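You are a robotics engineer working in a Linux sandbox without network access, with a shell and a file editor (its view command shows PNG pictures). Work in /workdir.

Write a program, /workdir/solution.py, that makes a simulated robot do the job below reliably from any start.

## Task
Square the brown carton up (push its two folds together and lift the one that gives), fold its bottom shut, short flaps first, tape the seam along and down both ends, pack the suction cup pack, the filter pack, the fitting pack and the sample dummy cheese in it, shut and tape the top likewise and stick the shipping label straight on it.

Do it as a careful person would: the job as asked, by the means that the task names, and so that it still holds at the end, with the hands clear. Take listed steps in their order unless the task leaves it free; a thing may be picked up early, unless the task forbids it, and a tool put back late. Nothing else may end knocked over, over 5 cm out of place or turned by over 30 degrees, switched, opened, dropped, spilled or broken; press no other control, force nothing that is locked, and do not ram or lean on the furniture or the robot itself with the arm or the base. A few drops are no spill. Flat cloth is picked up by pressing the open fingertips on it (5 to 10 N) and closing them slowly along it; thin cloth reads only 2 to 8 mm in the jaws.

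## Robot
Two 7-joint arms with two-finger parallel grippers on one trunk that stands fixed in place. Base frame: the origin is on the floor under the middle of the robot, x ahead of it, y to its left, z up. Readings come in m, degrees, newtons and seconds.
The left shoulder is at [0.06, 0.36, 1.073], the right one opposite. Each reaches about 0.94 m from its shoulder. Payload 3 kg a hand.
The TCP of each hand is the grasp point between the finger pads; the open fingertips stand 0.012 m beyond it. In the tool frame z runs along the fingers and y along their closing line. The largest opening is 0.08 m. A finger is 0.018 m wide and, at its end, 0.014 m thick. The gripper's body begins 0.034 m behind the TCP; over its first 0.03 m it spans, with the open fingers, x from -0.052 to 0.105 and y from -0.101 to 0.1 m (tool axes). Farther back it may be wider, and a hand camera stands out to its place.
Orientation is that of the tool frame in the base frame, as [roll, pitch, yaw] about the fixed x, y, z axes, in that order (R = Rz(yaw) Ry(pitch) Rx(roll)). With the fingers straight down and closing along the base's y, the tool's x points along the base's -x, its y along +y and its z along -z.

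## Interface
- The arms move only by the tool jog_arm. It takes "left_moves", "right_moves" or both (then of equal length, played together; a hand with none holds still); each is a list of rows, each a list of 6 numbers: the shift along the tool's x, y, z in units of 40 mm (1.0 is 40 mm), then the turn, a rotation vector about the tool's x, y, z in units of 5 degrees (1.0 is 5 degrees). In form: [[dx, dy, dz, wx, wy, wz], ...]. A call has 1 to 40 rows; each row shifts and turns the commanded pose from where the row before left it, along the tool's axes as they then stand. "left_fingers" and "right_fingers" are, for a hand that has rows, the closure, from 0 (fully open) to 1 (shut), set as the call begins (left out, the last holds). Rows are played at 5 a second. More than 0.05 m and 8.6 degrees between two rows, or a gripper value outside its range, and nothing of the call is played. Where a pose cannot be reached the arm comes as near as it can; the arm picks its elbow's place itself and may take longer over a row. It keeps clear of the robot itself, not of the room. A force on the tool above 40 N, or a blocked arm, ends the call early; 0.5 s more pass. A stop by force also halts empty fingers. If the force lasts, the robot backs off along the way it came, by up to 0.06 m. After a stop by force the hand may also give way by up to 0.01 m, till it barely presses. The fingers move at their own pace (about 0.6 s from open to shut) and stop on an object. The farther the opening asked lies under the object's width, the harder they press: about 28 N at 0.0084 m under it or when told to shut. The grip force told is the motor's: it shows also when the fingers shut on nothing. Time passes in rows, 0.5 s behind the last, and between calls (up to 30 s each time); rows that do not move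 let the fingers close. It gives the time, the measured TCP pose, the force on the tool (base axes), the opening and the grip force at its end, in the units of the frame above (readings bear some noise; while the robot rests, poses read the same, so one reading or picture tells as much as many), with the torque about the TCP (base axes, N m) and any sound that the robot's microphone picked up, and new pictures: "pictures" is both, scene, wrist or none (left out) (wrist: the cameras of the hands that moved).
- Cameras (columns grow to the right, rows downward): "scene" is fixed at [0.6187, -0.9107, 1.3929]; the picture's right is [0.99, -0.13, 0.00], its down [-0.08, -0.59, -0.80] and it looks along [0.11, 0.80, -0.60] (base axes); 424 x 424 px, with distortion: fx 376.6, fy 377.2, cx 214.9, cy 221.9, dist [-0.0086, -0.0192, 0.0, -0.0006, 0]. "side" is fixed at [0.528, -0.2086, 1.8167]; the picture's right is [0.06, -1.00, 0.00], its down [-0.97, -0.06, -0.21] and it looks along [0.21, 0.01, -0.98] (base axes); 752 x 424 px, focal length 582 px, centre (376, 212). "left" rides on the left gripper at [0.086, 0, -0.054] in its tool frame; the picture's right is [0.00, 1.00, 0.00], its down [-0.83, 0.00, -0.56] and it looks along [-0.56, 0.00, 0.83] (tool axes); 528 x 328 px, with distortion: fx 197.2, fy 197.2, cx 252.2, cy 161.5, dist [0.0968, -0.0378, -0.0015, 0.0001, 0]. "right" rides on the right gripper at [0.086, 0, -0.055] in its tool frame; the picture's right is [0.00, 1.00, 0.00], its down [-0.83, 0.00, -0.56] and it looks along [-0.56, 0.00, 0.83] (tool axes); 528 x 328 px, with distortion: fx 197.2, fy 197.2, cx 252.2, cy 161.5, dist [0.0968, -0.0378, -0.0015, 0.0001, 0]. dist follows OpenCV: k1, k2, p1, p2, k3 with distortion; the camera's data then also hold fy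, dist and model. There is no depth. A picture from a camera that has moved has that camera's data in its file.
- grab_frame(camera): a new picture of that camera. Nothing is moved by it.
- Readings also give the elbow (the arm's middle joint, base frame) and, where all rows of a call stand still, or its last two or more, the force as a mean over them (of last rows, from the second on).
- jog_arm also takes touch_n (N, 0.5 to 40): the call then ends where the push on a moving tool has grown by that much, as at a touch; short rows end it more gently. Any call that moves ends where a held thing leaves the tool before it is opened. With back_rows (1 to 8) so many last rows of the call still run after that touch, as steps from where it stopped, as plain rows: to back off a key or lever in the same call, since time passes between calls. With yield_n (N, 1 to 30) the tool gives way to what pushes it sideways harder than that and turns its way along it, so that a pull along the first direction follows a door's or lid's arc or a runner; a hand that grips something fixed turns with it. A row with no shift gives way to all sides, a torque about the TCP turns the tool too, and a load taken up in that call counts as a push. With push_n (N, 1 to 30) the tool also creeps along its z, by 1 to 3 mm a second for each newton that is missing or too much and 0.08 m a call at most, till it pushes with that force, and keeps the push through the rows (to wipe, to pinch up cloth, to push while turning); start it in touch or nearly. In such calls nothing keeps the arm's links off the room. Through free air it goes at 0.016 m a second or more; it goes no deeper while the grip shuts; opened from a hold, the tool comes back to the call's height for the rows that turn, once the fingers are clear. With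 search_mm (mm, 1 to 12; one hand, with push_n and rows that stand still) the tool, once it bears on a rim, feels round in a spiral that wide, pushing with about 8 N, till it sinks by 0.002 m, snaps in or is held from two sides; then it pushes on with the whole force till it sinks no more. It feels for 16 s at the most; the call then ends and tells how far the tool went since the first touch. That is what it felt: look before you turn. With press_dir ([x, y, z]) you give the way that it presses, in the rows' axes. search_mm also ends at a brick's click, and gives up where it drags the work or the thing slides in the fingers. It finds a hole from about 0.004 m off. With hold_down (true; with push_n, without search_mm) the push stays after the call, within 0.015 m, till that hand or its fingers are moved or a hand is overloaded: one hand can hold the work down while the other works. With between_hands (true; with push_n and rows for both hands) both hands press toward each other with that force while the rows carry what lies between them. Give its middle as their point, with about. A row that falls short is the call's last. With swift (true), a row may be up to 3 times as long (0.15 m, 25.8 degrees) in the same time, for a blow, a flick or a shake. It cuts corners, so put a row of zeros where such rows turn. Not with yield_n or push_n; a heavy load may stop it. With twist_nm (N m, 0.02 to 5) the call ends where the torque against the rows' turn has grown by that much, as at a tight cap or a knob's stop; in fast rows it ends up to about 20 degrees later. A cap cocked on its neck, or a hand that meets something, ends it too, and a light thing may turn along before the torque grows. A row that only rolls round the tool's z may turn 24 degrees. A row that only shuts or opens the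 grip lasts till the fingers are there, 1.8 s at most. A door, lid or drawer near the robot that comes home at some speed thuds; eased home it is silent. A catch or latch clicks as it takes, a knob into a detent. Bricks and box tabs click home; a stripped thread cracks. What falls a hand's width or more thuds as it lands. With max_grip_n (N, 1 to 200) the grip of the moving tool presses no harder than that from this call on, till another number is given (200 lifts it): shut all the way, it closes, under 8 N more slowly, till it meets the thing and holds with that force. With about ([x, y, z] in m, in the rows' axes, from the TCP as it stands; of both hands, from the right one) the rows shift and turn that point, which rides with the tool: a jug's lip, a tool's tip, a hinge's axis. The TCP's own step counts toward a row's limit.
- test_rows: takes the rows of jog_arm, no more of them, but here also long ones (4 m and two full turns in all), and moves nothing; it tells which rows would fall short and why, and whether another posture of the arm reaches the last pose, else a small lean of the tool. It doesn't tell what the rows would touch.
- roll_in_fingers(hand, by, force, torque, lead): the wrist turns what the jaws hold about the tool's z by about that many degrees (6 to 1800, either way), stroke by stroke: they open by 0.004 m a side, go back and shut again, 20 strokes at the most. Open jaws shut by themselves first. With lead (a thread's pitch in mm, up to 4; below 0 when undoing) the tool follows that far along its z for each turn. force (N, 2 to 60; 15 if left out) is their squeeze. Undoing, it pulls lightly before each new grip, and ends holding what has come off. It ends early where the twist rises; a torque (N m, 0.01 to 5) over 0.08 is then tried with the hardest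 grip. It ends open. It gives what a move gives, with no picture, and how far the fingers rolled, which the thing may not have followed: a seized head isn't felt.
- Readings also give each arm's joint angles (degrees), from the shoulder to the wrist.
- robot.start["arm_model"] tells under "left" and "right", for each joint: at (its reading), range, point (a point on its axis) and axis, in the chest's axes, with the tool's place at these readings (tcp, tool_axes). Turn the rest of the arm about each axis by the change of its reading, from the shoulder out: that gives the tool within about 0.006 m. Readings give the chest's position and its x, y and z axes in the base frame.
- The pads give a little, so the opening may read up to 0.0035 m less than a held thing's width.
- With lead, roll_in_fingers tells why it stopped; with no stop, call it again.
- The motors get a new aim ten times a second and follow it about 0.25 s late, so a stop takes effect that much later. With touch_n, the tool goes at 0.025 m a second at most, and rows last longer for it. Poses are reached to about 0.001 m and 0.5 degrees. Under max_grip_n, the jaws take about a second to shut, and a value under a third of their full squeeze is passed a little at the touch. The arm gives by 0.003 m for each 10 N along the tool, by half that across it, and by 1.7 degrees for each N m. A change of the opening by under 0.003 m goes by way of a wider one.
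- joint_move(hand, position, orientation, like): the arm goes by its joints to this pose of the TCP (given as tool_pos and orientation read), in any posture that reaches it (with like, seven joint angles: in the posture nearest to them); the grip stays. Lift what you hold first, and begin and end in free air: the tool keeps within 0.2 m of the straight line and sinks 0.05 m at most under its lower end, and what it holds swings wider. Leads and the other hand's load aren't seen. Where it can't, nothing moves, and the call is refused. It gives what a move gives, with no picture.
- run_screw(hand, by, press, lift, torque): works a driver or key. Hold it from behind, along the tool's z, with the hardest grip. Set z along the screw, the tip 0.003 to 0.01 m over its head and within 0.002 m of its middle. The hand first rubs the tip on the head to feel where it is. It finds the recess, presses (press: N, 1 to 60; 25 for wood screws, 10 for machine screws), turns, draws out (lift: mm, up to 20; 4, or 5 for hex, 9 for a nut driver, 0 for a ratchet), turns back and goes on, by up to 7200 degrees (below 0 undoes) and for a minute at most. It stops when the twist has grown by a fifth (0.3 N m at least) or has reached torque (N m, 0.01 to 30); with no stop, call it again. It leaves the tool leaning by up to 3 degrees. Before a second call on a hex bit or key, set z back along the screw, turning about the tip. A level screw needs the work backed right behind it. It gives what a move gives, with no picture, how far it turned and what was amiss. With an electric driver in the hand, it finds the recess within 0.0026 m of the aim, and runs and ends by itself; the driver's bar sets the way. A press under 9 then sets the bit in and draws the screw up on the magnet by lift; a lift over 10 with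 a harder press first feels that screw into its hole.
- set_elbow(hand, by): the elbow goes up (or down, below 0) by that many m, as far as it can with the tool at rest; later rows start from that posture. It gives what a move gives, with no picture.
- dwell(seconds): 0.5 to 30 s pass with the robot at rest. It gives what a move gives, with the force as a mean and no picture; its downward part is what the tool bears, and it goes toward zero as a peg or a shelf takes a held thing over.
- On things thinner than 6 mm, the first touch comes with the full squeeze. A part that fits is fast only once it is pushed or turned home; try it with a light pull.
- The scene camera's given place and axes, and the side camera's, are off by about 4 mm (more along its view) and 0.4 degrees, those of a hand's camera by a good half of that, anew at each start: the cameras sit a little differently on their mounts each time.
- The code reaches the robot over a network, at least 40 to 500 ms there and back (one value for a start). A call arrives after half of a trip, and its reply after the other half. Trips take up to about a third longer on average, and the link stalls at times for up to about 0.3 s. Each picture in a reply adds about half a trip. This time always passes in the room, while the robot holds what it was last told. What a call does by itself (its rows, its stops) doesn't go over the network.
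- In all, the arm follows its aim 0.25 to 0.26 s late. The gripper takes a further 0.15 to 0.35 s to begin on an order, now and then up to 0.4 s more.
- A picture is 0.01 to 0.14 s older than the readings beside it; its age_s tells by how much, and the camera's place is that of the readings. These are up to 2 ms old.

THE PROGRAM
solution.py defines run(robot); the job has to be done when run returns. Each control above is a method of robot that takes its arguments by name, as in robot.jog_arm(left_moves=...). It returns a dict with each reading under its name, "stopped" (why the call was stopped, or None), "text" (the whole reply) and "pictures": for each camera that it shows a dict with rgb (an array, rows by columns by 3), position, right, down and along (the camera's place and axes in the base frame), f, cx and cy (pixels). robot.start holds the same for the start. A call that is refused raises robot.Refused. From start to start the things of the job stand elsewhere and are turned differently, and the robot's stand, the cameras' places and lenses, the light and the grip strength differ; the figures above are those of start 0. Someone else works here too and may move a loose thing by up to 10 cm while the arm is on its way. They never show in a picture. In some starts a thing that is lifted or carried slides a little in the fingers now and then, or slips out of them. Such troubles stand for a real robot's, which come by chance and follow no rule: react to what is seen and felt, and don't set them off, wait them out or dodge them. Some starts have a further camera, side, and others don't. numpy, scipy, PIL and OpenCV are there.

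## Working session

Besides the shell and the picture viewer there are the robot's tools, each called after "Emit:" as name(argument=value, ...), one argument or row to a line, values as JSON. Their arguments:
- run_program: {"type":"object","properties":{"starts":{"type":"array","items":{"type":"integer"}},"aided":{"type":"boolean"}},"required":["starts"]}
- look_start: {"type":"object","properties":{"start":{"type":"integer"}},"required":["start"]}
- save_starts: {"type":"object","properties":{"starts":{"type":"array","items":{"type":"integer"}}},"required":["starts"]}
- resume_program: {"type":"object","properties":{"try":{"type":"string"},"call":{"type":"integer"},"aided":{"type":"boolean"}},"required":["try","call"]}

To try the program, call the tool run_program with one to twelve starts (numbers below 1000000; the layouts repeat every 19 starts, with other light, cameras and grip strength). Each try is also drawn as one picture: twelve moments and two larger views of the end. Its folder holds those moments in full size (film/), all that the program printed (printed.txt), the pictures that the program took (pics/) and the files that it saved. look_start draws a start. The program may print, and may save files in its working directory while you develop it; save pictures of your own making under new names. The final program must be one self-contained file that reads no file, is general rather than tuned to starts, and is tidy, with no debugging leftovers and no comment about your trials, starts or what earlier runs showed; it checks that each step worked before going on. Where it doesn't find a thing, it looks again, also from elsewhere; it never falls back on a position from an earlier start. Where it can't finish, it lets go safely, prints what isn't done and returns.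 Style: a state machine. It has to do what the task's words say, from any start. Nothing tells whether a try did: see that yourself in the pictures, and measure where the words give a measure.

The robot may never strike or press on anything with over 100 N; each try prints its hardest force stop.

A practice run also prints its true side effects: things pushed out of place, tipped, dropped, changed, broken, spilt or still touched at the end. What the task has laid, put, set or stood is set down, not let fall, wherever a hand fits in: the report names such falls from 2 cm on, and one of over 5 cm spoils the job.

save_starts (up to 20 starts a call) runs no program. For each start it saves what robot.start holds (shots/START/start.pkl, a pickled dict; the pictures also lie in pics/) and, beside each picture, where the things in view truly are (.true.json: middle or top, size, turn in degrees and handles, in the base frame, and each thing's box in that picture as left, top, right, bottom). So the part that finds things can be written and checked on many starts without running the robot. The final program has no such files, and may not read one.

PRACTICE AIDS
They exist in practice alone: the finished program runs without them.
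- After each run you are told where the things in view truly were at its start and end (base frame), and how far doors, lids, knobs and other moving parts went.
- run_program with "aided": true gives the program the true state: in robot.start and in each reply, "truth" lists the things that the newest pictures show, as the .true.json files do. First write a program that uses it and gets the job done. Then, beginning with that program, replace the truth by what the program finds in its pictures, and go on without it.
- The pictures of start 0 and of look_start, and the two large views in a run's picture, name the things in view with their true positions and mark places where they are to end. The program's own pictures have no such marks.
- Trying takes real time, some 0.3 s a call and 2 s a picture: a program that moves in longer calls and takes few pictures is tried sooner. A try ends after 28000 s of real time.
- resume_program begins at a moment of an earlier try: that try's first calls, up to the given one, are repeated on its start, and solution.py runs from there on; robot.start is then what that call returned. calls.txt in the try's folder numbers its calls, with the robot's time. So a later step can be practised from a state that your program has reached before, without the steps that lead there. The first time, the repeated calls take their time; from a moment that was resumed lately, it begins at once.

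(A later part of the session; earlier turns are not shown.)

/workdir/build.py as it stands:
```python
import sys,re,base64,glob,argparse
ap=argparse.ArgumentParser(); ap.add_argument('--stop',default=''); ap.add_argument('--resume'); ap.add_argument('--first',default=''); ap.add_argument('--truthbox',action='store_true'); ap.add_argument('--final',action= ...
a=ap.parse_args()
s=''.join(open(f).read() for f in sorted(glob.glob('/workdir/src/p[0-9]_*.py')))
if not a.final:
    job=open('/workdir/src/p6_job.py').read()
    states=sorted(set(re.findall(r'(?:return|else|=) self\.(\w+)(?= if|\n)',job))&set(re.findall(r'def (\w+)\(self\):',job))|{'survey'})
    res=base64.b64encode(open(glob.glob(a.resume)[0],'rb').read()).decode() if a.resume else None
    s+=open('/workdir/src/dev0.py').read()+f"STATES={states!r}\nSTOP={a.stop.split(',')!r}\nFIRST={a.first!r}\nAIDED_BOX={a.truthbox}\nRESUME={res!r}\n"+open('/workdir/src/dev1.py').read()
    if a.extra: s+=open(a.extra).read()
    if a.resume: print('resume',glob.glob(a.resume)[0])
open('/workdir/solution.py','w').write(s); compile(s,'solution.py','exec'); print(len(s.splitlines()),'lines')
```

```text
truly, at the start (base frame, m): brown carton middle [0.641, -0.248, 0.742], turned -76.0 degrees; suction cup pack middle [0.665, 0.19, 0.758], turned 158.0 degrees; brown carton inside top [0.601, -0.258, 0.818], turned -76.0 degrees; filter pack middle [0.655, -0.025, 0.76], turned -115.0 degrees; fitting pack middle [0.665, 0.095, 0.754], turned -35.0 degrees; sample dummy cheese middle [0.743, -0.059, 0.758], turned 159.0 degrees; shipping label middle [0.868, -0.027, 0.815], turned -95.0 degrees; brown carton back bottom flap middle [0.593, -0.414, 0.751], turned to 0.0 degrees (shut 90.0, open 0.0); brown carton back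 wall middle [0.677, -0.394, 0.751], turned to 178.0 degrees (shut 90.0, open 0.0); brown carton right bottom flap middle [0.604, -0.443, 0.744], turned to -0.0 degrees (shut 90.0, open 0.0); brown carton front bottom flap middle [0.558, -0.269, 0.742], turned to 0.0 degrees (shut 90.0, open 0.0); brown carton left bottom flap middle [0.554, -0.238, 0.748], turned to 0.0 degrees (shut 90.0, open 0.0); brown carton left wall middle [0.634, -0.219, 0.748], turned to 2.0 degrees (shut 90.0, open 0.0); brown carton back top flap middle [0.761, -0.373, 0.751], turned to 0.0 degrees (shut 90.0, open 0.0); brown carton front top flap middle [0.725, -0.227, 0.742], turned to 0.0 degrees (shut 90.0, open 0.0); brown carton left top flap middle [0.714, -0.199, 0.748], turned to 0.0 degrees (shut 90.0, open 0.0)
truly, at the end (base frame, m): brown carton middle [0.701, -0.3, 0.79], turned 179.0 degrees; suction cup pack middle [0.746, -0.224, 0.765], turned 179.0 degrees; brown carton inside top [0.702, -0.223, 0.748], turned 179.0 degrees; filter pack middle [0.661, -0.22, 0.767], turned 180.0 degrees; fitting pack middle [0.657, -0.222, 0.801], turned 0.0 degrees; sample dummy cheese middle [0.737, -0.226, 0.801], turned 167.0 degrees; shipping label middle [0.692, -0.252, 0.84], turned -91.0 degrees; blue tape gun middle [0.754, -0.624, 0.769], turned -15.0 degrees; brown carton front top flap middle [0.701, -0.262, 0.838], turned to 90.1 degrees (shut 90.0, open 0.0); label feeder middle [0.894, -0.029, 0.777], turned -95.0 degrees; brown carton back wall middle [0.697, -0.146, 0.79], turned to 92.5 degrees (shut 90.0, open 0.0); brown carton back top flap middle [0.696, -0.184, 0.838], turned to 90.0 degrees (shut 90.0, open 0.0)
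truly, parts that move: brown carton back bottom flap turns from 90 (shut) to 0 (open) degrees: 0 at the start, -109 to 90.3 on the way, 90 at the end; brown carton back wall turns from 90 (shut) to 0 (open) degrees: 178 at the start, 45 to 178 on the way, 92.5 at the end; brown carton right bottom flap turns from 90 (shut) to 0 (open) degrees: -0 at the start, -2 to 108.5 on the way, 89.7 at the end; brown carton front bottom flap turns from 90 (shut) to 0 (open) degrees: 0 at the start, -108.4 to 90.3 on the way, 90 at the end; brown carton left bottom flap turns from 90 (shut) to 0 (open) degrees: 0 at the start, -4.5 to 107.5 on the way, 89.7 at the end; brown carton left wall turns from 90 (shut) to 0 (open) degrees: 2 at the start, 2 to 135 on the way, 87.5 at the end; brown carton back top flap turns from 90 (shut) to 0 (open) degrees: 0 at the start, -108.9 to 90.3 on the way, 90 at the end; brown carton front top flap turns from 90 (shut) to 0 (open) degrees: 0 at the start, -110.5 to 90.3 on the way, 90.1 at the end
return_gun: stopped in row 3 (right hand): the held thing left the tool; the commanded pose is now the measured one
The job is done.

start 203: the program ran to its end; ended at 891 s after 379 calls; force stops 0; side effects: none; picture: runs/081_start203/film.png
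truly, at the start (base frame, m): brown carton middle [0.671, -0.153, 0.742], turned -91.0 degrees; suction cup pack middle [0.651, 0.007, 0.758], turned 170.0 degrees; brown carton inside top [0.629, -0.152, 0.818], turned -91.0 degrees; filter pack middle [0.662, 0.101, 0.76], turned 3.0 degrees; fitting pack middle [0.707, 0.179, 0.754], turned -33.0 degrees; sample dummy cheese middle [0.82, 0.076, 0.758], turned 52.0 degrees; shipping label middle [0.898, 0.205, 0.815], turned -73.0 degrees; brown carton back bottom flap middle [0.581, -0.301, 0.751], turned to 0.0 degrees (shut 90.0, open 0.0); brown carton back wall middle [0.668, -0.303, 0.751], turned to 178.0 degrees (shut 90.0, open 0.0); brown carton right bottom flap middle [0.584, -0.331, 0.744], turned to -0.0 degrees (shut 90.0, open 0.0); brown carton right wall middle [0.667, -0.333, 0.744], turned to 2.0 degrees (shut 90.0, open 0.0); brown carton back top flap middle [0.754, -0.305, 0.751], turned to 0.0 degrees (shut 90.0, open 0.0); brown carton front bottom flap middle [0.585, -0.151, 0.742], turned to 0.0 degrees (shut 90.0, open 0.0); brown carton left bottom flap middle [0.589, -0.121, 0.748], turned to 0.0 degrees (shut 90.0, open 0.0); brown carton left wall middle [0.672, -0.123, 0.748], turned to 2.0 degrees (shut 90.0, open 0.0); brown carton front top flap middle [0.757, -0.155, 0.742], turned to 0.0 degrees (shut 90.0, open 0.0)
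truly, at the end (base frame, m): brown carton middle [0.706, -0.286, 0.79], turned 179.0 degrees; suction cup pack middle [0.752, -0.207, 0.765], turned -180.0 degrees; brown carton inside top [0.707, -0.209, 0.748], turned 179.0 degrees; filter pack middle [0.665, -0.209, 0.767], turned 179.0 degrees; fitting pack middle [0.661, -0.208, 0.801], turned 0.0 degrees; sample dummy cheese middle [0.743, -0.207, 0.801], turned 13.0 degrees; shipping label middle [0.698, -0.239, 0.84], turned -91.0 degrees; blue tape gun middle [0.837, -0.55, 0.769], turned -5.0 degrees; label feeder middle [0.923, 0.212, 0.777], turned -73.0 degrees; small round dummy cheese middle [0.718, -0.882, 0.771], turned -69.0 degrees; brown carton back top flap middle [0.702, -0.171, 0.838], turned to 90.1 degrees (shut 90.0, open 0.0); brown carton back wall middle [0.702, -0.132, 0.79], turned to 92.5 degrees (shut 90.0, open 0.0); brown carton front top flap middle [0.707, -0.248, 0.838], turned to 90.1 degrees (shut 90.0, open 0.0); small round dummy cheese middle [0.801, -0.882, 0.771], turned 153.0 degrees
truly, parts that move: brown carton back bottom flap turns from 90 (shut) to 0 (open) degrees: 0 at the start, -105.9 to 90.3 on the way, 90 at the end; brown carton back wall turns from 90 (shut) to 0 (open) degrees: 178 at the start, 45 to 178 on the way, 92.5 at the end; brown carton right bottom flap turns from 90 (shut) to 0 (open) degrees: -0 at the start, -1.6 to 112.8 on the way, 89.7 at the end; brown carton right wall turns from 90 (shut) to 0 (open) degrees: 2 at the start, 2 to 135 on the way, 87.5 at the end; brown carton back top flap turns from 90 (shut) to 0 (open) degrees: 0 at the start, -107.9 to 90.3 on the way, 90.1 at the end; brown carton front bottom flap turns from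 90 (shut) to 0 (open) degrees: 0 at the start, -110.6 to 90.3 on the way, 90 at the end; brown carton left bottom flap turns from 90 (shut) to 0 (open) degrees: 0 at the start, -5.1 to 106.1 on the way, 89.7 at the end; brown carton left wall turns from 90 (shut) to 0 (open) degrees: 2 at the start, 2 to 135 on the way, 87.5 at the end
The job is done.

start 204: the program ran to its end; ended at 876 s after 362 calls; force stops 0; side effects: none; picture: runs/081_start204/film.png
truly, at the start (base frame, m): brown carton middle [0.771, -0.292, 0.742], turned -80.0 degrees; suction cup pack middle [0.607, 0.098, 0.758], turned 118.0 degrees; brown carton inside top [0.73, -0.299, 0.818], turned -80.0 degrees; filter pack middle [0.666, -0.034, 0.76], turned 58.0 degrees; fitting pack middle [0.809, -0.08, 0.754], turned -12.0 degrees; sample dummy cheese middle [0.725, 0.051, 0.758], turned 159.0 degrees; shipping label middle [0.916, 0.072, 0.815], turned -99.0 degrees; brown carton back bottom flap middle [0.713, -0.455, 0.751], turned to 0.0 degrees (shut 90.0, open 0.0); brown carton front bottom flap middle [0.686, -0.307, 0.742], turned to 0.0 degrees (shut 90.0, open 0.0); brown carton right bottom flap middle [0.722, -0.484, 0.744], turned to -0.0 degrees (shut 90.0, open 0.0); brown carton left bottom flap middle [0.685, -0.277, 0.748], turned to 0.0 degrees (shut 90.0, open 0.0); brown carton back wall middle [0.798, -0.439, 0.751], turned to 178.0 degrees (shut 90.0, open 0.0); brown carton left wall middle [0.766, -0.262, 0.748], turned to 2.0 degrees (shut 90.0, open 0.0); label feeder middle [0.942, 0.068, 0.777], turned -99.0 degrees; brown carton back top flap middle [0.883, -0.424, 0.751], turned to 0.0 degrees (shut 90.0, open 0.0);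 brown carton front top flap middle [0.856, -0.277, 0.742], turned to 0.0 degrees (shut 90.0, open 0.0)
truly, at the end (base frame, m): brown carton middle [0.702, -0.288, 0.79], turned 180.0 degrees; suction cup pack middle [0.747, -0.21, 0.765], turned 0.0 degrees; brown carton inside top [0.702, -0.211, 0.748], turned 180.0 degrees; filter pack middle [0.662, -0.208, 0.767], turned 0.0 degrees; fitting pack middle [0.659, -0.211, 0.801], turned 0.0 degrees; sample dummy cheese middle [0.741, -0.21, 0.801], turned -140.0 degrees; shipping label middle [0.695, -0.239, 0.84], turned -89.0 degrees; blue tape gun middle [0.858, -0.646, 0.769], turned -8.0 degrees; brown carton front top flap middle [0.702, -0.249, 0.838], turned to 90.1 degrees (shut 90.0, open 0.0); label feeder middle [0.942, 0.068, 0.777], turned -99.0 degrees; brown carton back top flap middle [0.697, -0.172, 0.838], turned to 90.1 degrees (shut 90.0, open 0.0); brown carton back wall middle [0.698, -0.134, 0.79], turned to 91.8 degrees (shut 90.0, open 0.0)
truly, parts that move: brown carton back bottom flap turns from 90 (shut) to 0 (open) degrees: 0 at the start, -106.7 to 90.3 on the way, 90 at the end; brown carton front bottom flap turns from 90 (shut) to 0 (open) degrees: 0 at the start, -109.9 to 90.3 on the way, 90 at the end; brown carton right bottom flap turns from 90 (shut) to 0 (open) degrees: -0 at the start, -0.8 to 112.6 on the way, 89.7 at the end; brown carton left bottom flap turns from 90 (shut) to 0 (open) degrees: 0 at the start, -5.8 to 107.9 on the way, 89.7 at the end; brown carton back wall turns from 90 (shut) to 0 (open) degrees: 178 at the start, 45 to 178 on the way, 91.8 at the end; brown carton left wall turns from 90 (shut) to 0 (open) degrees: 2 at the start, 2 to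 135 on the way, 88.2 at the end; brown carton back top flap turns from 90 (shut) to 0 (open) degrees: 0 at the start, -110.1 to 90.3 on the way, 90.1 at the end; brown carton front top flap turns from 90 (shut) to 0 (open) degrees: 0 at the start, -109.1 to 90.3 on the way, 90.1 at the end
The job is done.

start 205: the program ran to its end; ended at 879 s after 370 calls; force stops 0; side effects: none; picture: runs/081_start205/film.png
truly, at the start (base frame, m): brown carton middle [0.764, -0.224, 0.742], turned -88.0 degrees; suction cup pack middle [0.646, -0.058, 0.758], turned 93.0 degrees; brown carton inside top [0.722, -0.226, 0.818], turned -88.0 degrees; filter pack middle [0.608, 0.171, 0.76], turned -109.0 degrees; fitting pack middle [0.691, 0.106, 0.754], turned -179.0 degrees; sample dummy cheese middle [0.827, 0.176, 0.758], turned -112.0 degrees; shipping label middle [0.902, 0.055, 0.815], turned -105.0 degrees; brown carton back bottom flap middle [0.683, -0.378, 0.751], turned to 0.0 degrees (shut 90.0, open 0.0); brown carton front bottom flap middle [0.677, -0.228, 0.742], turned to 0.0 degrees (shut 90.0, open 0.0); brown carton left bottom flap middle [0.68, -0.198, 0.748], turned to 0.0 degrees (shut 90.0, open 0.0); brown carton right bottom flap middle [0.689, -0.408, 0.744], turned to -0.0 degrees (shut 90.0, open 0.0); brown carton back wall middle [0.77, -0.374, 0.751], turned to 178.0 degrees (shut 90.0, open 0.0); brown carton left wall middle [0.762, -0.194, 0.748], turned to 2.0 degrees (shut 90.0, open 0.0); brown carton right wall middle [0.771, -0.405, 0.744], turned to 2.0 degrees (shut 90.0, open 0.0); brown carton back top flap middle [0.856, -0.371, 0.751], turned to 0.0 degrees (shut 90.0, open 0.0); brown carton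 left top flap middle [0.845, -0.191, 0.748], turned to 0.0 degrees (shut 90.0, open 0.0)
truly, at the end (base frame, m): brown carton middle [0.703, -0.289, 0.79], turned -179.0 degrees; suction cup pack middle [0.747, -0.213, 0.765], turned -179.0 degrees; brown carton inside top [0.702, -0.213, 0.748], turned -179.0 degrees; filter pack middle [0.66, -0.213, 0.767], turned 1.0 degrees; fitting pack middle [0.659, -0.212, 0.801], turned 1.0 degrees; sample dummy cheese middle [0.741, -0.21, 0.801], turned -149.0 degrees; shipping label middle [0.693, -0.241, 0.84], turned -90.0 degrees; blue tape gun middle [0.797, -0.561, 0.769], turned -1.0 degrees; brown carton front top flap middle [0.703, -0.251, 0.838], turned to 90.1 degrees (shut 90.0, open 0.0); label feeder middle [0.927, 0.048, 0.777], turned -105.0 degrees; brown carton back top flap middle [0.698, -0.174, 0.838], turned to 90.0 degrees (shut 90.0, open 0.0); brown carton back wall middle [0.697, -0.136, 0.79], turned to 91.8 degrees (shut 90.0, open 0.0)
truly, parts that move: brown carton back bottom flap turns from 90 (shut) to 0 (open) degrees: 0 at the start, -114.2 to 90.3 on the way, 90 at the end; brown carton front bottom flap turns from 90 (shut) to 0 (open) degrees: 0 at the start, -105.6 to 90.3 on the way, 90 at the end; brown carton left bottom flap turns from 90 (shut) to 0 (open) degrees: 0 at the start, -6.1 to 109.5 on the way, 89.7 at the end; brown carton right bottom flap turns from 90 (shut) to 0 (open) degrees: -0 at the start, -1.2 to 111.9 on the way, 89.7 at the end; brown carton back wall turns from 90 (shut) to 0 (open) degrees: 178 at the start, 45 to 178 on the way, 91.8 at the end; brown carton left wall turns from 90 (shut) to 0 (open) degrees: 2 at the start, 2 to 135 on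 the way, 88.2 at the end; brown carton right wall turns from 90 (shut) to 0 (open) degrees: 2 at the start, 2 to 135 on the way, 88.2 at the end; brown carton back top flap turns from 90 (shut) to 0 (open) degrees: 0 at the start, -109 to 90.3 on the way, 90 at the end
The job is done.

start 206: the program ran to its end; ended at 1154 s after 479 calls; force stops 0; side effects: none; picture: runs/081_start206/film.png
truly, at the start (base frame, m): brown carton middle [0.738, -0.223, 0.742], turned -118.0 degrees; suction cup pack middle [0.696, 0.247, 0.758], turned -66.0 degrees; brown carton inside top [0.7, -0.203, 0.818], turned -118.0 degrees; filter pack middle [0.811, -0.056, 0.76], turned -48.0 degrees; fitting pack middle [0.693, -0.03, 0.754], turned 65.0 degrees; sample dummy cheese middle [0.776, 0.063, 0.758], turned -62.0 degrees; shipping label middle [0.869, 0.128, 0.815], turned -101.0 degrees; brown carton back bottom flap middle [0.592, -0.315, 0.751], turned to 0.0 degrees (shut 90.0, open 0.0); brown carton back wall middle [0.668, -0.355, 0.751], turned to 178.0 degrees (shut 90.0, open 0.0); brown carton back top flap middle [0.745, -0.395, 0.751], turned to 0.0 degrees (shut 90.0, open 0.0); brown carton front bottom flap middle [0.661, -0.182, 0.742], turned to 0.0 degrees (shut 90.0, open 0.0); brown carton left bottom flap middle [0.679, -0.158, 0.748], turned to 0.0 degrees (shut 90.0, open 0.0); brown carton left wall middle [0.752, -0.196, 0.748], turned to 2.0 degrees (shut 90.0, open 0.0); brown carton front top flap middle [0.814, -0.263, 0.742], turned to 0.0 degrees (shut 90.0, open 0.0); brown carton left top flap middle [0.825, -0.234, 0.748], turned to 0.0 degrees (shut 90.0, open 0.0)
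truly, at the end (base frame, m): brown carton middle [0.702, -0.288, 0.79], turned 180.0 degrees; suction cup pack middle [0.75, -0.21, 0.765], turned 179.0 degrees; brown carton inside top [0.703, -0.211, 0.748], turned 180.0 degrees; filter pack middle [0.662, -0.208, 0.767], turned 0.0 degrees; fitting pack middle [0.657, -0.21, 0.801], turned 0.0 degrees; sample dummy cheese middle [0.738, -0.21, 0.801], turned -97.0 degrees; shipping label middle [0.692, -0.241, 0.84], turned -91.0 degrees; blue tape gun middle [0.743, -0.68, 0.769], turned 23.0 degrees; label feeder middle [0.894, 0.123, 0.777], turned -101.0 degrees; brown carton back top flap middle [0.697, -0.172, 0.838], turned to 90.0 degrees (shut 90.0, open 0.0); brown carton front top flap middle [0.702, -0.25, 0.838], turned to 90.1 degrees (shut 90.0, open 0.0); brown carton back wall middle [0.697, -0.134, 0.79], turned to 92.3 degrees (shut 90.0, open 0.0)
truly, parts that move: brown carton back bottom flap turns from 90 (shut) to 0 (open) degrees: 0 at the start, -109.2 to 90.3 on the way, 90 at the end; brown carton back wall turns from 90 (shut) to 0 (open) degrees: 178 at the start, 45 to 178 on the way, 92.3 at the end; brown carton back top flap turns from 90 (shut) to 0 (open) degrees: 0 at the start, -109.6 to 90.3 on the way, 90 at the end; brown carton front bottom flap turns from 90 (shut) to 0 (open) degrees: 0 at the start, -106.7 to 90.3 on the way, 90 at the end; brown carton left bottom flap turns from 90 (shut) to 0 (open) degrees: 0 at the start, -5.7 to 107.4 on the way, 89.7 at the end; brown carton left wall turns from 90 (shut) to 0 (open) degrees: 2 at the start, 2 to 135 on the way, 87.7 at the end; brown carton front top flap turns from 90 (shut) to 0 (open) degrees: 0 at the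 start, -109.8 to 90.3 on the way, 90.1 at the end; brown carton left top flap turns from 90 (shut) to 0 (open) degrees: 0 at the start, 0 to 97.8 on the way, 89.8 at the end
pack: a hand met something on its way in
pack: stopped in row 4 (right hand): the held thing left the tool; the commanded pose is now the measured one
pack: stopped in row 4 (left hand): the held thing left the tool; the commanded pose is now the measured one
The job is done.

start 207: the program ran to its end; ended at 1024 s after 375 calls; force stops 0; side effects: none; picture: runs/081_start207/film.png
truly, at the start (base frame, m): brown carton middle [0.681, -0.142, 0.742], turned -52.0 degrees; suction cup pack middle [0.679, 0.108, 0.758], turned -149.0 degrees; brown carton inside top [0.648, -0.168, 0.818], turned -52.0 degrees; filter pack middle [0.581, 0.072, 0.76], turned -57.0 degrees; fitting pack middle [0.727, 0.279, 0.754], turned 126.0 degrees; sample dummy cheese middle [0.794, 0.072, 0.758], turned -120.0 degrees; shipping label middle [0.921, 0.101, 0.815], turned -82.0 degrees; brown carton left bottom flap middle [0.598, -0.169, 0.748], turned to 0.0 degrees (shut 90.0, open 0.0); brown carton front bottom flap middle [0.613, -0.195, 0.742], turned to 0.0 degrees (shut 90.0, open 0.0); brown carton left wall middle [0.663, -0.119, 0.748], turned to 2.0 degrees (shut 90.0, open 0.0); brown carton back bottom flap middle [0.705, -0.314, 0.751], turned to 0.0 degrees (shut 90.0, open 0.0); brown carton left top flap middle [0.728, -0.068, 0.748], turned to 0.0 degrees (shut 90.0, open 0.0); brown carton front top flap middle [0.75, -0.09, 0.742], turned to 0.0 degrees (shut 90.0, open 0.0); brown carton back wall middle [0.773, -0.261, 0.751], turned to 178.0 degrees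 (shut 90.0, open 0.0)
truly, at the end (base frame, m): brown carton middle [0.702, -0.289, 0.79], turned 179.0 degrees; suction cup pack middle [0.751, -0.213, 0.765], turned 178.0 degrees; brown carton inside top [0.703, -0.213, 0.748], turned 179.0 degrees; filter pack middle [0.66, -0.21, 0.767], turned -1.0 degrees; fitting pack middle [0.662, -0.213, 0.801], turned 179.0 degrees; sample dummy cheese middle [0.74, -0.213, 0.801], turned -68.0 degrees; shipping label middle [0.695, -0.241, 0.84], turned -91.0 degrees; blue tape gun middle [0.81, -0.511, 0.769], turned 30.0 degrees; label feeder middle [0.947, 0.104, 0.777], turned -82.0 degrees; small round dummy cheese middle [0.718, -0.882, 0.771], turned -69.0 degrees; brown carton front top flap middle [0.702, -0.251, 0.838], turned to 90.0 degrees (shut 90.0, open 0.0); brown carton back wall middle [0.701, -0.136, 0.79], turned to 91.6 degrees (shut 90.0, open 0.0); brown carton back top flap middle [0.7, -0.174, 0.838], turned to 90.0 degrees (shut 90.0, open 0.0); small round dummy cheese middle [0.801, -0.882, 0.771], turned 153.0 degrees
truly, parts that move: brown carton left bottom flap turns from 90 (shut) to 0 (open) degrees: 0 at the start, -4.7 to 110.2 on the way, 89.7 at the end; brown carton front bottom flap turns from 90 (shut) to 0 (open) degrees: 0 at the start, -107.8 to 90.3 on the way, 90 at the end; brown carton left wall turns from 90 (shut) to 0 (open) degrees: 2 at the start, 2 to 134.4 on the way, 88.4 at the end; brown carton back bottom flap turns from 90 (shut) to 0 (open) degrees: 0 at the start, -109.7 to 90.3 on the way, 90 at the end; brown carton left top flap turns from 90 (shut) to 0 (open) degrees: 0 at the start, 0 to 96.9 on the way, 89.7 at the end; brown carton front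 top flap turns from 90 (shut) to 0 (open) degrees: 0 at the start, -111.1 to 90.3 on the way, 90 at the end; brown carton back wall turns from 90 (shut) to 0 (open) degrees: 178 at the start, 45.6 to 178 on the way, 91.6 at the end; brown carton back top flap turns from 90 (shut) to 0 (open) degrees: 0 at the start, -108.9 to 90.3 on the way, 90 at the end
return_gun: stopped in row 36 (right hand): the held thing left the tool; the commanded pose is now the measured one
The job is done.

start 208: the program ran to its end; ended at 912 s after 374 calls; force stops 0; side effects: none; picture: runs/081_start208/film.png
truly, at the start (base frame, m): brown carton middle [0.715, -0.205, 0.742], turned -90.0 degrees; suction cup pack middle [0.605, 0.125, 0.758], turned -86.0 degrees; brown carton inside top [0.673, -0.205, 0.818], turned -90.0 degrees; filter pack middle [0.592, -0.041, 0.76], turned 154.0 degrees; fitting pack middle [0.694, 0.083, 0.754], turned -85.0 degrees; sample dummy cheese middle [0.772, -0.041, 0.758], turned 162.0 degrees; shipping label middle [0.87, 0.065, 0.815], turned -90.0 degrees; brown carton back bottom flap middle [0.629, -0.355, 0.751], turned to 0.0 degrees (shut 90.0, open 0.0); brown carton right bottom flap middle [0.632, -0.385, 0.744], turned to -0.0 degrees (shut 90.0, open 0.0); brown carton back wall middle [0.715, -0.355, 0.751], turned to 178.0 degrees (shut 90.0, open 0.0); brown carton right wall middle [0.715, -0.386, 0.744], turned to 2.0 degrees (shut 90.0, open 0.0); brown carton front bottom flap middle [0.629, -0.205, 0.742], turned to 0.0 degrees (shut 90.0, open 0.0); brown carton left bottom flap middle [0.632, -0.175, 0.748], turned to 0.0 degrees (shut 90.0, open 0.0); brown carton back top flap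 middle [0.801, -0.355, 0.751], turned to 0.0 degrees (shut 90.0, open 0.0); brown carton right top flap middle [0.797, -0.385, 0.744], turned to -0.0 degrees (shut 90.0, open 0.0); brown carton left wall middle [0.715, -0.175, 0.748], turned to 2.0 degrees (shut 90.0, open 0.0)
truly, at the end (base frame, m): brown carton middle [0.702, -0.29, 0.79], turned 179.0 degrees; suction cup pack middle [0.75, -0.212, 0.765], turned 179.0 degrees; brown carton inside top [0.703, -0.213, 0.748], turned 179.0 degrees; filter pack middle [0.662, -0.212, 0.767], turned -1.0 degrees; fitting pack middle [0.662, -0.212, 0.801], turned -1.0 degrees; sample dummy cheese middle [0.739, -0.214, 0.801], turned 50.0 degrees; shipping label middle [0.691, -0.243, 0.84], turned -91.0 degrees; blue tape gun middle [0.741, -0.635, 0.769], turned 11.0 degrees; label feeder middle [0.896, 0.065, 0.777], turned -90.0 degrees; brown carton front top flap middle [0.703, -0.252, 0.838], turned to 90.1 degrees (shut 90.0, open 0.0); brown carton back wall middle [0.698, -0.136, 0.79], turned to 92.5 degrees (shut 90.0, open 0.0); brown carton back top flap middle [0.697, -0.174, 0.838], turned to 90.0 degrees (shut 90.0, open 0.0)
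truly, parts that move: brown carton back bottom flap turns from 90 (shut) to 0 (open) degrees: 0 at the start, -105.7 to 90.3 on the way, 90 at the end; brown carton right bottom flap turns from 90 (shut) to 0 (open) degrees: -0 at the start, -1.2 to 111.1 on the way, 89.7 at the end; brown carton back wall turns from 90 (shut) to 0 (open) degrees: 178 at the start, 46.8 to 178 on the way, 92.5 at the end; brown carton right wall turns from 90 (shut) to 0 (open) degrees: 2 at the start, 2 to 133.2 on the way, 87.5 at the end; brown carton front bottom flap turns from 90 (shut) to 0 (open) degrees: 0 at the start, -112.2 to 90.3 on the way, 90 at the end; brown carton left bottom flap turns from 90 (shut) to 0 (open) degrees: 0 at the start, -5.7 to 108.8 on the way, 89.7 at the end; brown carton back top flap turns from 90 (shut) to 0 (open) degrees: 0 at the start, -108.4 to 90.3 on the way, 90 at the end; brown carton right top flap turns from 90 (shut) to 0 (open) degrees: -0 at the start, -0 to 96.7 on the way, 89.8 at the end
The job is done.

start 209: the program ran to its end; ended at 1049 s after 400 calls; force stops 0; side effects: none; picture: runs/081_start209/film.png
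truly, at the start (base frame, m): brown carton middle [0.667, -0.21, 0.742], turned -76.0 degrees; suction cup pack middle [0.607, 0.105, 0.758], turned -22.0 degrees; brown carton inside top [0.627, -0.22, 0.818], turned -76.0 degrees; filter pack middle [0.691, 0.004, 0.76], turned 52.0 degrees; fitting pack middle [0.772, 0.056, 0.754], turned 77.0 degrees; sample dummy cheese middle [0.779, 0.196, 0.758], turned -177.0 degrees; shipping label middle [0.872, 0.017, 0.815], turned -88.0 degrees; brown carton front bottom flap middle [0.584, -0.231, 0.742], turned to 0.0 degrees (shut 90.0, open 0.0); brown carton left bottom flap middle [0.58, -0.201, 0.748], turned to 0.0 degrees (shut 90.0, open 0.0); brown carton back bottom flap middle [0.62, -0.376, 0.751], turned to 0.0 degrees (shut 90.0, open 0.0); brown carton right bottom flap middle [0.631, -0.405, 0.744], turned to -0.0 degrees (shut 90.0, open 0.0); brown carton left wall middle [0.66, -0.181, 0.748], turned to 2.0 degrees (shut 90.0, open 0.0); brown carton back wall middle [0.704, -0.355, 0.751], turned to 178.0 degrees (shut 90.0, open 0.0); brown carton right wall middle [0.711, -0.385, 0.744], turned to 2.0 degrees (shut 90.0, open 0.0); brown carton left top flap middle [0.74, -0.161, 0.748], turned to 0.0 degrees (shut 90.0, open 0.0); brown carton front top flap middle [0.751, -0.189, 0.742], turned to 0.0 degrees (shut 90.0, open 0.0)
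truly, at the end (base frame, m): brown carton middle [0.697, -0.289, 0.79], turned 179.0 degrees; suction cup pack middle [0.743, -0.211, 0.765], turned 179.0 degrees; brown carton inside top [0.698, -0.212, 0.748], turned 179.0 degrees; filter pack middle [0.655, -0.21, 0.767], turned 178.0 degrees; fitting pack middle [0.654, -0.209, 0.801], turned 178.0 degrees; sample dummy cheese middle [0.734, -0.211, 0.801], turned 146.0 degrees; shipping label middle [0.689, -0.24, 0.84], turned -91.0 degrees; blue tape gun middle [0.7, -0.544, 0.769], turned -4.0 degrees; label feeder middle [0.898, 0.017, 0.777], turned -88.0 degrees; brown carton front top flap middle [0.697, -0.25, 0.838], turned to 90.1 degrees (shut 90.0, open 0.0); brown carton back top flap middle [0.692, -0.173, 0.838], turned to 90.0 degrees (shut 90.0, open 0.0); brown carton back wall middle [0.693, -0.135, 0.79], turned to 92.4 degrees (shut 90.0, open 0.0)
truly, parts that move: brown carton front bottom flap turns from 90 (shut) to 0 (open) degrees: 0 at the start, -105 to 90.3 on the way, 90 at the end; brown carton left bottom flap turns from 90 (shut) to 0 (open) degrees: 0 at the start, -5 to 107.4 on the way, 89.7 at the end; brown carton back bottom flap turns from 90 (shut) to 0 (open) degrees: 0 at the start, -113.9 to 90.3 on the way, 90 at the end; brown carton right bottom flap turns from 90 (shut) to 0 (open) degrees: -0 at the start, -1.5 to 112.3 on the way, 89.7 at the end; brown carton left wall turns from 90 (shut) to 0 (open) degrees: 2 at the start, 2 to 135 on the way, 87.6 at the end; brown carton back wall turns from 90 (shut) to 0 (open) degrees: 178 at the start, 45 to 178 on the way, 92.4 at the end; brown carton right wall turns from 90 (shut) to 0 (open) degrees: 2 at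 the start, 2 to 135 on the way, 87.6 at the end; brown carton left top flap turns from 90 (shut) to 0 (open) degrees: 0 at the start, 0 to 98.3 on the way, 89.8 at the end
take_gun: stopped in row 10 (right hand): the held thing left the tool; the commanded pose is now the measured one
pack: stopped in row 4 (right hand): the held thing left the tool; the commanded pose is now the measured one
return_gun: stopped in row 1 (right hand): the held thing left the tool; the commanded pose is now the measured one
The job is done.

start 210: the program ran to its end; ended at 969 s after 408 calls; force stops 0; side effects: none; picture: runs/081_start210/film.png
truly, at the start (base frame, m): brown carton middle [0.696, -0.245, 0.742], turned -85.0 degrees; suction cup pack middle [0.585, -0.003, 0.758], turned -155.0 degrees; brown carton inside top [0.654, -0.249, 0.818], turned -85.0 degrees; filter pack middle [0.667, 0.215, 0.76], turned -136.0 degrees; fitting pack middle [0.721, 0.115, 0.754], turned -179.0 degrees; sample dummy cheese middle [0.691, -0.071, 0.758], turned -44.0 degrees; shipping label middle [0.898, 0.049, 0.815], turned -59.0 degrees; brown carton back bottom flap middle [0.625, -0.402, 0.751], turned to 0.0 degrees (shut 90.0, open 0.0); brown carton back wall middle [0.711, -0.394, 0.751], turned to 178.0 degrees (shut 90.0, open 0.0); brown carton front bottom flap middle [0.61, -0.253, 0.742], turned to 0.0 degrees (shut 90.0, open 0.0); brown carton left bottom flap middle [0.611, -0.223, 0.748], turned to 0.0 degrees (shut 90.0, open 0.0); brown carton left wall middle [0.693, -0.215, 0.748], turned to 2.0 degrees (shut 90.0, open 0.0); brown carton back top flap middle [0.797, -0.386, 0.751], turned to 0.0 degrees (shut 90.0, open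 0.0); brown carton front top flap middle [0.782, -0.237, 0.742], turned to 0.0 degrees (shut 90.0, open 0.0); brown carton left top flap middle [0.776, -0.207, 0.748], turned to 0.0 degrees (shut 90.0, open 0.0)
truly, at the end (base frame, m): brown carton middle [0.701, -0.279, 0.79], turned -180.0 degrees; suction cup pack middle [0.748, -0.206, 0.765], turned 180.0 degrees; brown carton inside top [0.7, -0.203, 0.748], turned -180.0 degrees; filter pack middle [0.658, -0.201, 0.767], turned 1.0 degrees; fitting pack middle [0.657, -0.201, 0.801], turned 0.0 degrees; sample dummy cheese middle [0.734, -0.202, 0.801], turned 3.0 degrees; shipping label middle [0.692, -0.233, 0.84], turned -89.0 degrees; blue tape gun middle [0.821, -0.66, 0.769], turned -13.0 degrees; label feeder middle [0.92, 0.062, 0.777], turned -59.0 degrees; brown carton back top flap middle [0.697, -0.164, 0.838], turned to 90.0 degrees (shut 90.0, open 0.0); brown carton back wall middle [0.697, -0.126, 0.79], turned to 91.3 degrees (shut 90.0, open 0.0); brown carton front top flap middle [0.7, -0.241, 0.838], turned to 90.1 degrees (shut 90.0, open 0.0)
truly, parts that move: brown carton back bottom flap turns from 90 (shut) to 0 (open) degrees: 0 at the start, -107.5 to 90.3 on the way, 90 at the end; brown carton back wall turns from 90 (shut) to 0 (open) degrees: 178 at the start, 46.3 to 178 on the way, 91.3 at the end; brown carton front bottom flap turns from 90 (shut) to 0 (open) degrees: 0 at the start, -115.1 to 90.3 on the way, 90 at the end; brown carton left bottom flap turns from 90 (shut) to 0 (open) degrees: 0 at the start, -5.2 to 106.7 on the way, 89.7 at the end; brown carton left wall turns from 90 (shut) to 0 (open) degrees: 2 at the start, 2 to 133.7 on the way, 88.7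 at the end; brown carton back top flap turns from 90 (shut) to 0 (open) degrees: 0 at the start, -110.2 to 90.3 on the way, 90 at the end; brown carton front top flap turns from 90 (shut) to 0 (open) degrees: 0 at the start, -106.2 to 90.3 on the way, 90.1 at the end; brown carton left top flap turns from 90 (shut) to 0 (open) degrees: 0 at the start, 0 to 97 on the way, 89.8 at the end
The job is done.
```

```bash
cd /workdir && for r in 081_start199 081_start206 076_start197; do echo == $r; grep -B6 -A12 "PRINT pack: a hand met" runs/$r/log.txt | grep -v "look \|  box \[" | sed 's/ q\[[^]]*\]//g' | cut -c1-130; done; echo; grep -B14 "PRINT aim_gun: the tape gun's roller" runs/081_start200/log.txt | grep -v "look " | sed 's/ q\[[^]]*\]//g' | cut -c1-130; grep -h "STATE see_seam" runs/081*/log.txt | awk '{print $NF}' | sort -n | sed -n '1p;$p'; grep "find suction" runs/081_start199/log.txt; rm -f v/a.png; R=081 python3 - < /tmp/fin.py
```

```text
== 081_start199
# 213 travel:1386 t=546 L[0.666 0.465 1.084] F[-0.3 -0.3 -0.7] w0.0798 g0
# 214 travel:1386 t=550 R[0.702 0.085 0.855] F[0.4 0.1 0.6] w0.0798 g0
    find fitting pack at 0.708 0.084 yaw 5 score 0.82
# 216 travel_down:1573 t=552 R[0.703 0.082 0.799] F[-0.4 -0.2 1.1] w0.0660 g0
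# 217 reach_in:1410 t=554 R[0.702 0.082 0.780] F[0.7 -0.6 0.3] w0.0660 g0 STOP touch
PRINT pack: a hand met something on its way in
# 218 open_and_rise:1368 t=556 R[0.702 0.082 0.780] F[-0.2 -0.5 -0.1] w0.0799 g0
# 219 open_and_rise:1370 t=557 R[0.702 0.082 0.834] F[-0.5 -0.6 -1.1] w0.0799 g0
# 220 travel:1386 t=562 R[0.667 -0.599 1.083] F[-0.2 0.6 -0.7] w0.0799 g0
# 221 open_and_rise:1368 t=563 L[0.666 0.465 1.083] F[0.2 0.3 0.4] w0.0798 g0
STATE check_packed_top call 221 t=563 15:21:58 LF 0.4
# 222 travel:1386 t=569 R[0.693 -0.193 1.016] F[-0.8 0.4 -0.1] w0.0799 g0
    find fitting pack NONE
    tumbled fitting pack None | true None None None
    find fitting pack NONE
== 081_start206
STATE pack_top call 228 t=557 15:21:42 LF 0.0
# 229 travel:1386 t=562 R[0.671 0.076 0.869] F[0.3 0.2 -0.5] w0.0798 g0
    find filter pack at 0.672 0.081 yaw 110 score 0.78
# 231 travel_down:1573 t=564 R[0.673 0.075 0.812] F[-1.1 0.1 -0.2] w0.0639 g0
# 232 reach_in:1410 t=566 R[0.675 0.075 0.792] F[-0.2 -1.2 0.4] w0.0639 g0 STOP touch
PRINT pack: a hand met something on its way in
# 233 open_and_rise:1368 t=568 R[0.675 0.076 0.792] F[-1.1 0.6 -0.3] w0.0804 g0
# 234 open_and_rise:1370 t=569 R[0.675 0.075 0.848] F[0.0 0.3 0.4] w0.0804 g0
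# 235 travel:1386 t=574 R[0.664 -0.600 1.084] F[0.0 -0.3 0.1] w0.0804 g0
# 236 open_and_rise:1368 t=575 L[0.665 0.569 1.082] F[0.0 0.6 0.5] w0.0794 g0
STATE check_packed_top call 236 t=575 15:21:48 LF 0.5
# 237 travel:1386 t=581 R[0.695 -0.207 1.018] F[1.5 -1.1 0.6] w0.0804 g0
    find filter pack NONE
    tumbled filter pack None | true None None None
    find filter pack NONE
== 076_start197
STATE pack_top call 207 t=516 14:40:51
# 208 travel:1386 t=520 R[0.669 0.085 0.854] F[0.3 -1.0 0.5] w0.0803 g0
    find fitting pack at 0.664 0.086 yaw 163 score 0.81
# 210 travel_down:1572 t=521 R[0.669 0.083 0.798] F[-0.9 -0.1 0.4] w0.0662 g0
# 211 reach_in:1410 t=523 R[0.670 0.084 0.780] F[0.4 -0.5 1.2] w0.0663 g0 STOP touch
PRINT pack: a hand met something on its way in
# 212 open_and_rise:1368 t=525 R[0.670 0.084 0.780] F[0.0 -0.2 0.4] w0.0795 g0
# 213 open_and_rise:1370 t=526 R[0.669 0.085 0.834] F[-0.5 0.8 -0.1] w0.0795 g0
# 214 travel:1386 t=532 R[0.665 -0.602 1.079] F[0.6 -0.1 0.3] w0.0795 g0
# 215 open_and_rise:1368 t=534 L[0.666 0.586 1.087] F[-0.5 0.7 0.2] w0.0680 g0
STATE check_packed_top call 215 t=534 14:40:56
# 216 travel:1386 t=540 R[0.691 -0.211 1.020] F[-0.2 -0.1 -0.3] w0.0795 g0
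    find fitting pack NONE
    tumbled fitting pack None | true None None None
    find fitting pack NONE
    tumbled fitting pack None | true None None None

    box [ 0.694  -0.2214  0.9121] yaw 1.1 skew 0.5 score 0.54 shut 0.018
    box [ 0.6944 -0.2214  0.9121] yaw 1.1 skew 0.5 score 0.54 shut 0.11
STATE take_gun call 100 t=301 15:18:58 LF 14.4
# 101 travel:1386 t=306 R[0.702 -0.703 0.984] F[0.7 0.6 -0.4] w0.0800 g0
    find gun (array([ 0.6965, -0.7432,  0.7401]), np.float64(17.0), 0.8) None
# 103 travel_down:1573 t=311 R[0.722 -0.737 0.800] F[0.0 0.0 0.7] w0.0561 g0
# 104 reach_in:1410 t=313 R[0.721 -0.734 0.770] F[0.0 -0.1 0.2] w0.0561 g0
# 105 take_gun:1870 t=316 R[0.720 -0.735 0.769] F[-0.1 0.0 0.0] w0.0220 g21
# 106 take_gun:1873 t=319 R[0.722 -0.736 0.880] F[-0.4 -0.4 -4.9] w0.0220 g21
STATE aim_gun call 106 t=319 15:19:09 LF 16.2
# 107 aim_gun:1921 t=328 R[0.818 -0.219 1.151] F[-0.3 0.3 -4.5] w0.0220 g21
    roller None tilt 41.0 None
PRINT aim_gun: the tape gun's roller is not to be seen over the seam
13.3
16.2
    find suction cup pack at 0.607 0.220 yaw 93 score 0.80
    find suction cup pack at 0.608 0.221 yaw 93 score 0.83
    find suction cup pack at 0.745 -0.188 yaw 2 score 0.84
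(624, 1488, 3)
```

View /workdir/v/a.png

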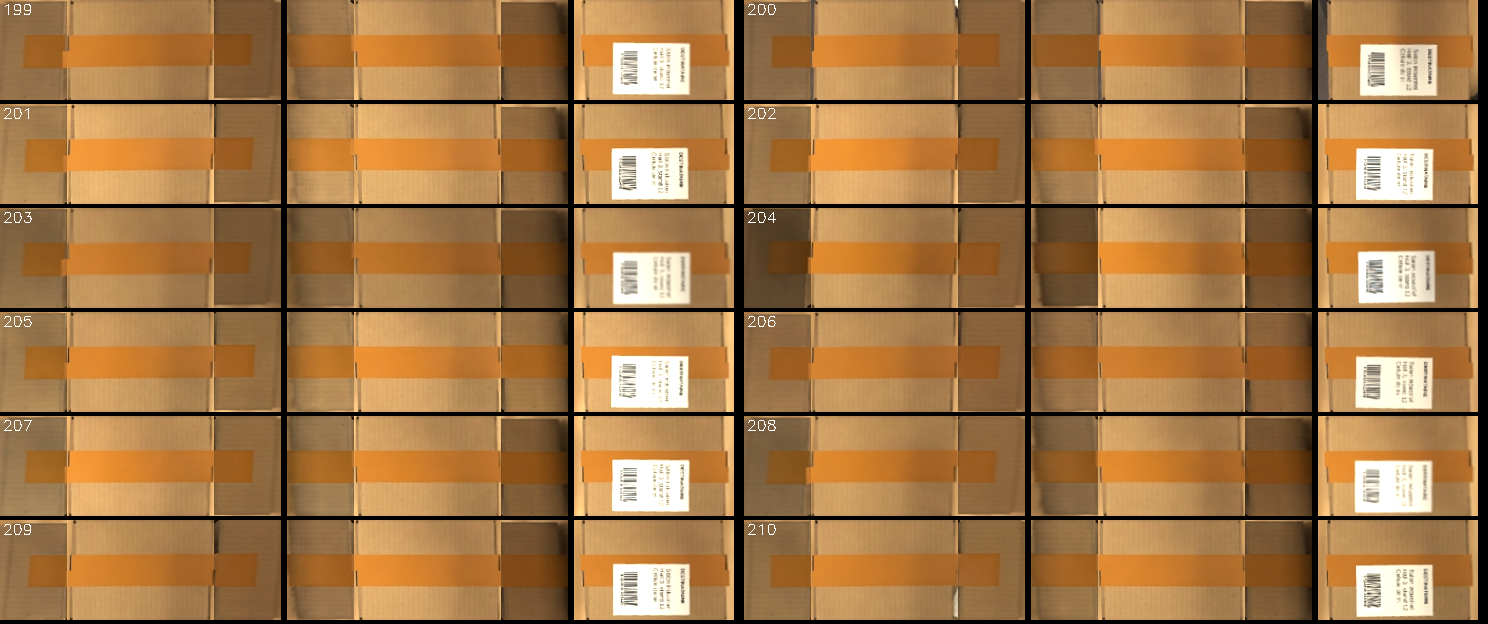

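```bash
cd /workdir && ls && wc -l src/*.py && python3 - < /tmp/lint.py; awk 'length>120' src/p*.py | head; diff -rq src src_bak_081
```

```text
__pycache__
build.py
camu.py
e0.py
e1.py
exp_square.py
k1.py
kin.py
l.sh
layouts.py
lg.sh
lib0.py
mont.py
pics
runs
shots
solution.py
solution_066.py
solution_075.py
src
src_bak_0200
src_bak_0300
src_bak_0330
src_bak_0410
src_bak_0510
src_bak_0610
src_bak_072
src_bak_075
src_bak_0750
src_bak_081
src_bak_1245
src_bak_1330
src_bak_2330
start0
tools
v
vt.py
    48 src/dev0.py
   114 src/dev1.py
   272 src/p1_arms.py
   130 src/p2_shot.py
   312 src/p3_find.py
    62 src/p4_box.py
   409 src/p5_plan.py
  1154 src/p6_job.py
    23 src/t1.py
  2524 total
noattr Item find_tumbled
unused glimpsed shot
unused glimpsed points
noattr Cheese upright
noattr Cheese pattern
noattr Pack upright
noattr Pack upright
never used __getattr__
```

```bash
cd /workdir && python3 build.py --final && wc solution.py && cp solution.py solution_082.py && python3 -c "import ast;ast.parse(open('solution.py').read())" && grep -n "open(\|pickle\|truth\|debug\|trial\|TODO" solution.py | head
```

```text
2339 lines
  2339  14367 123103 solution.py
```

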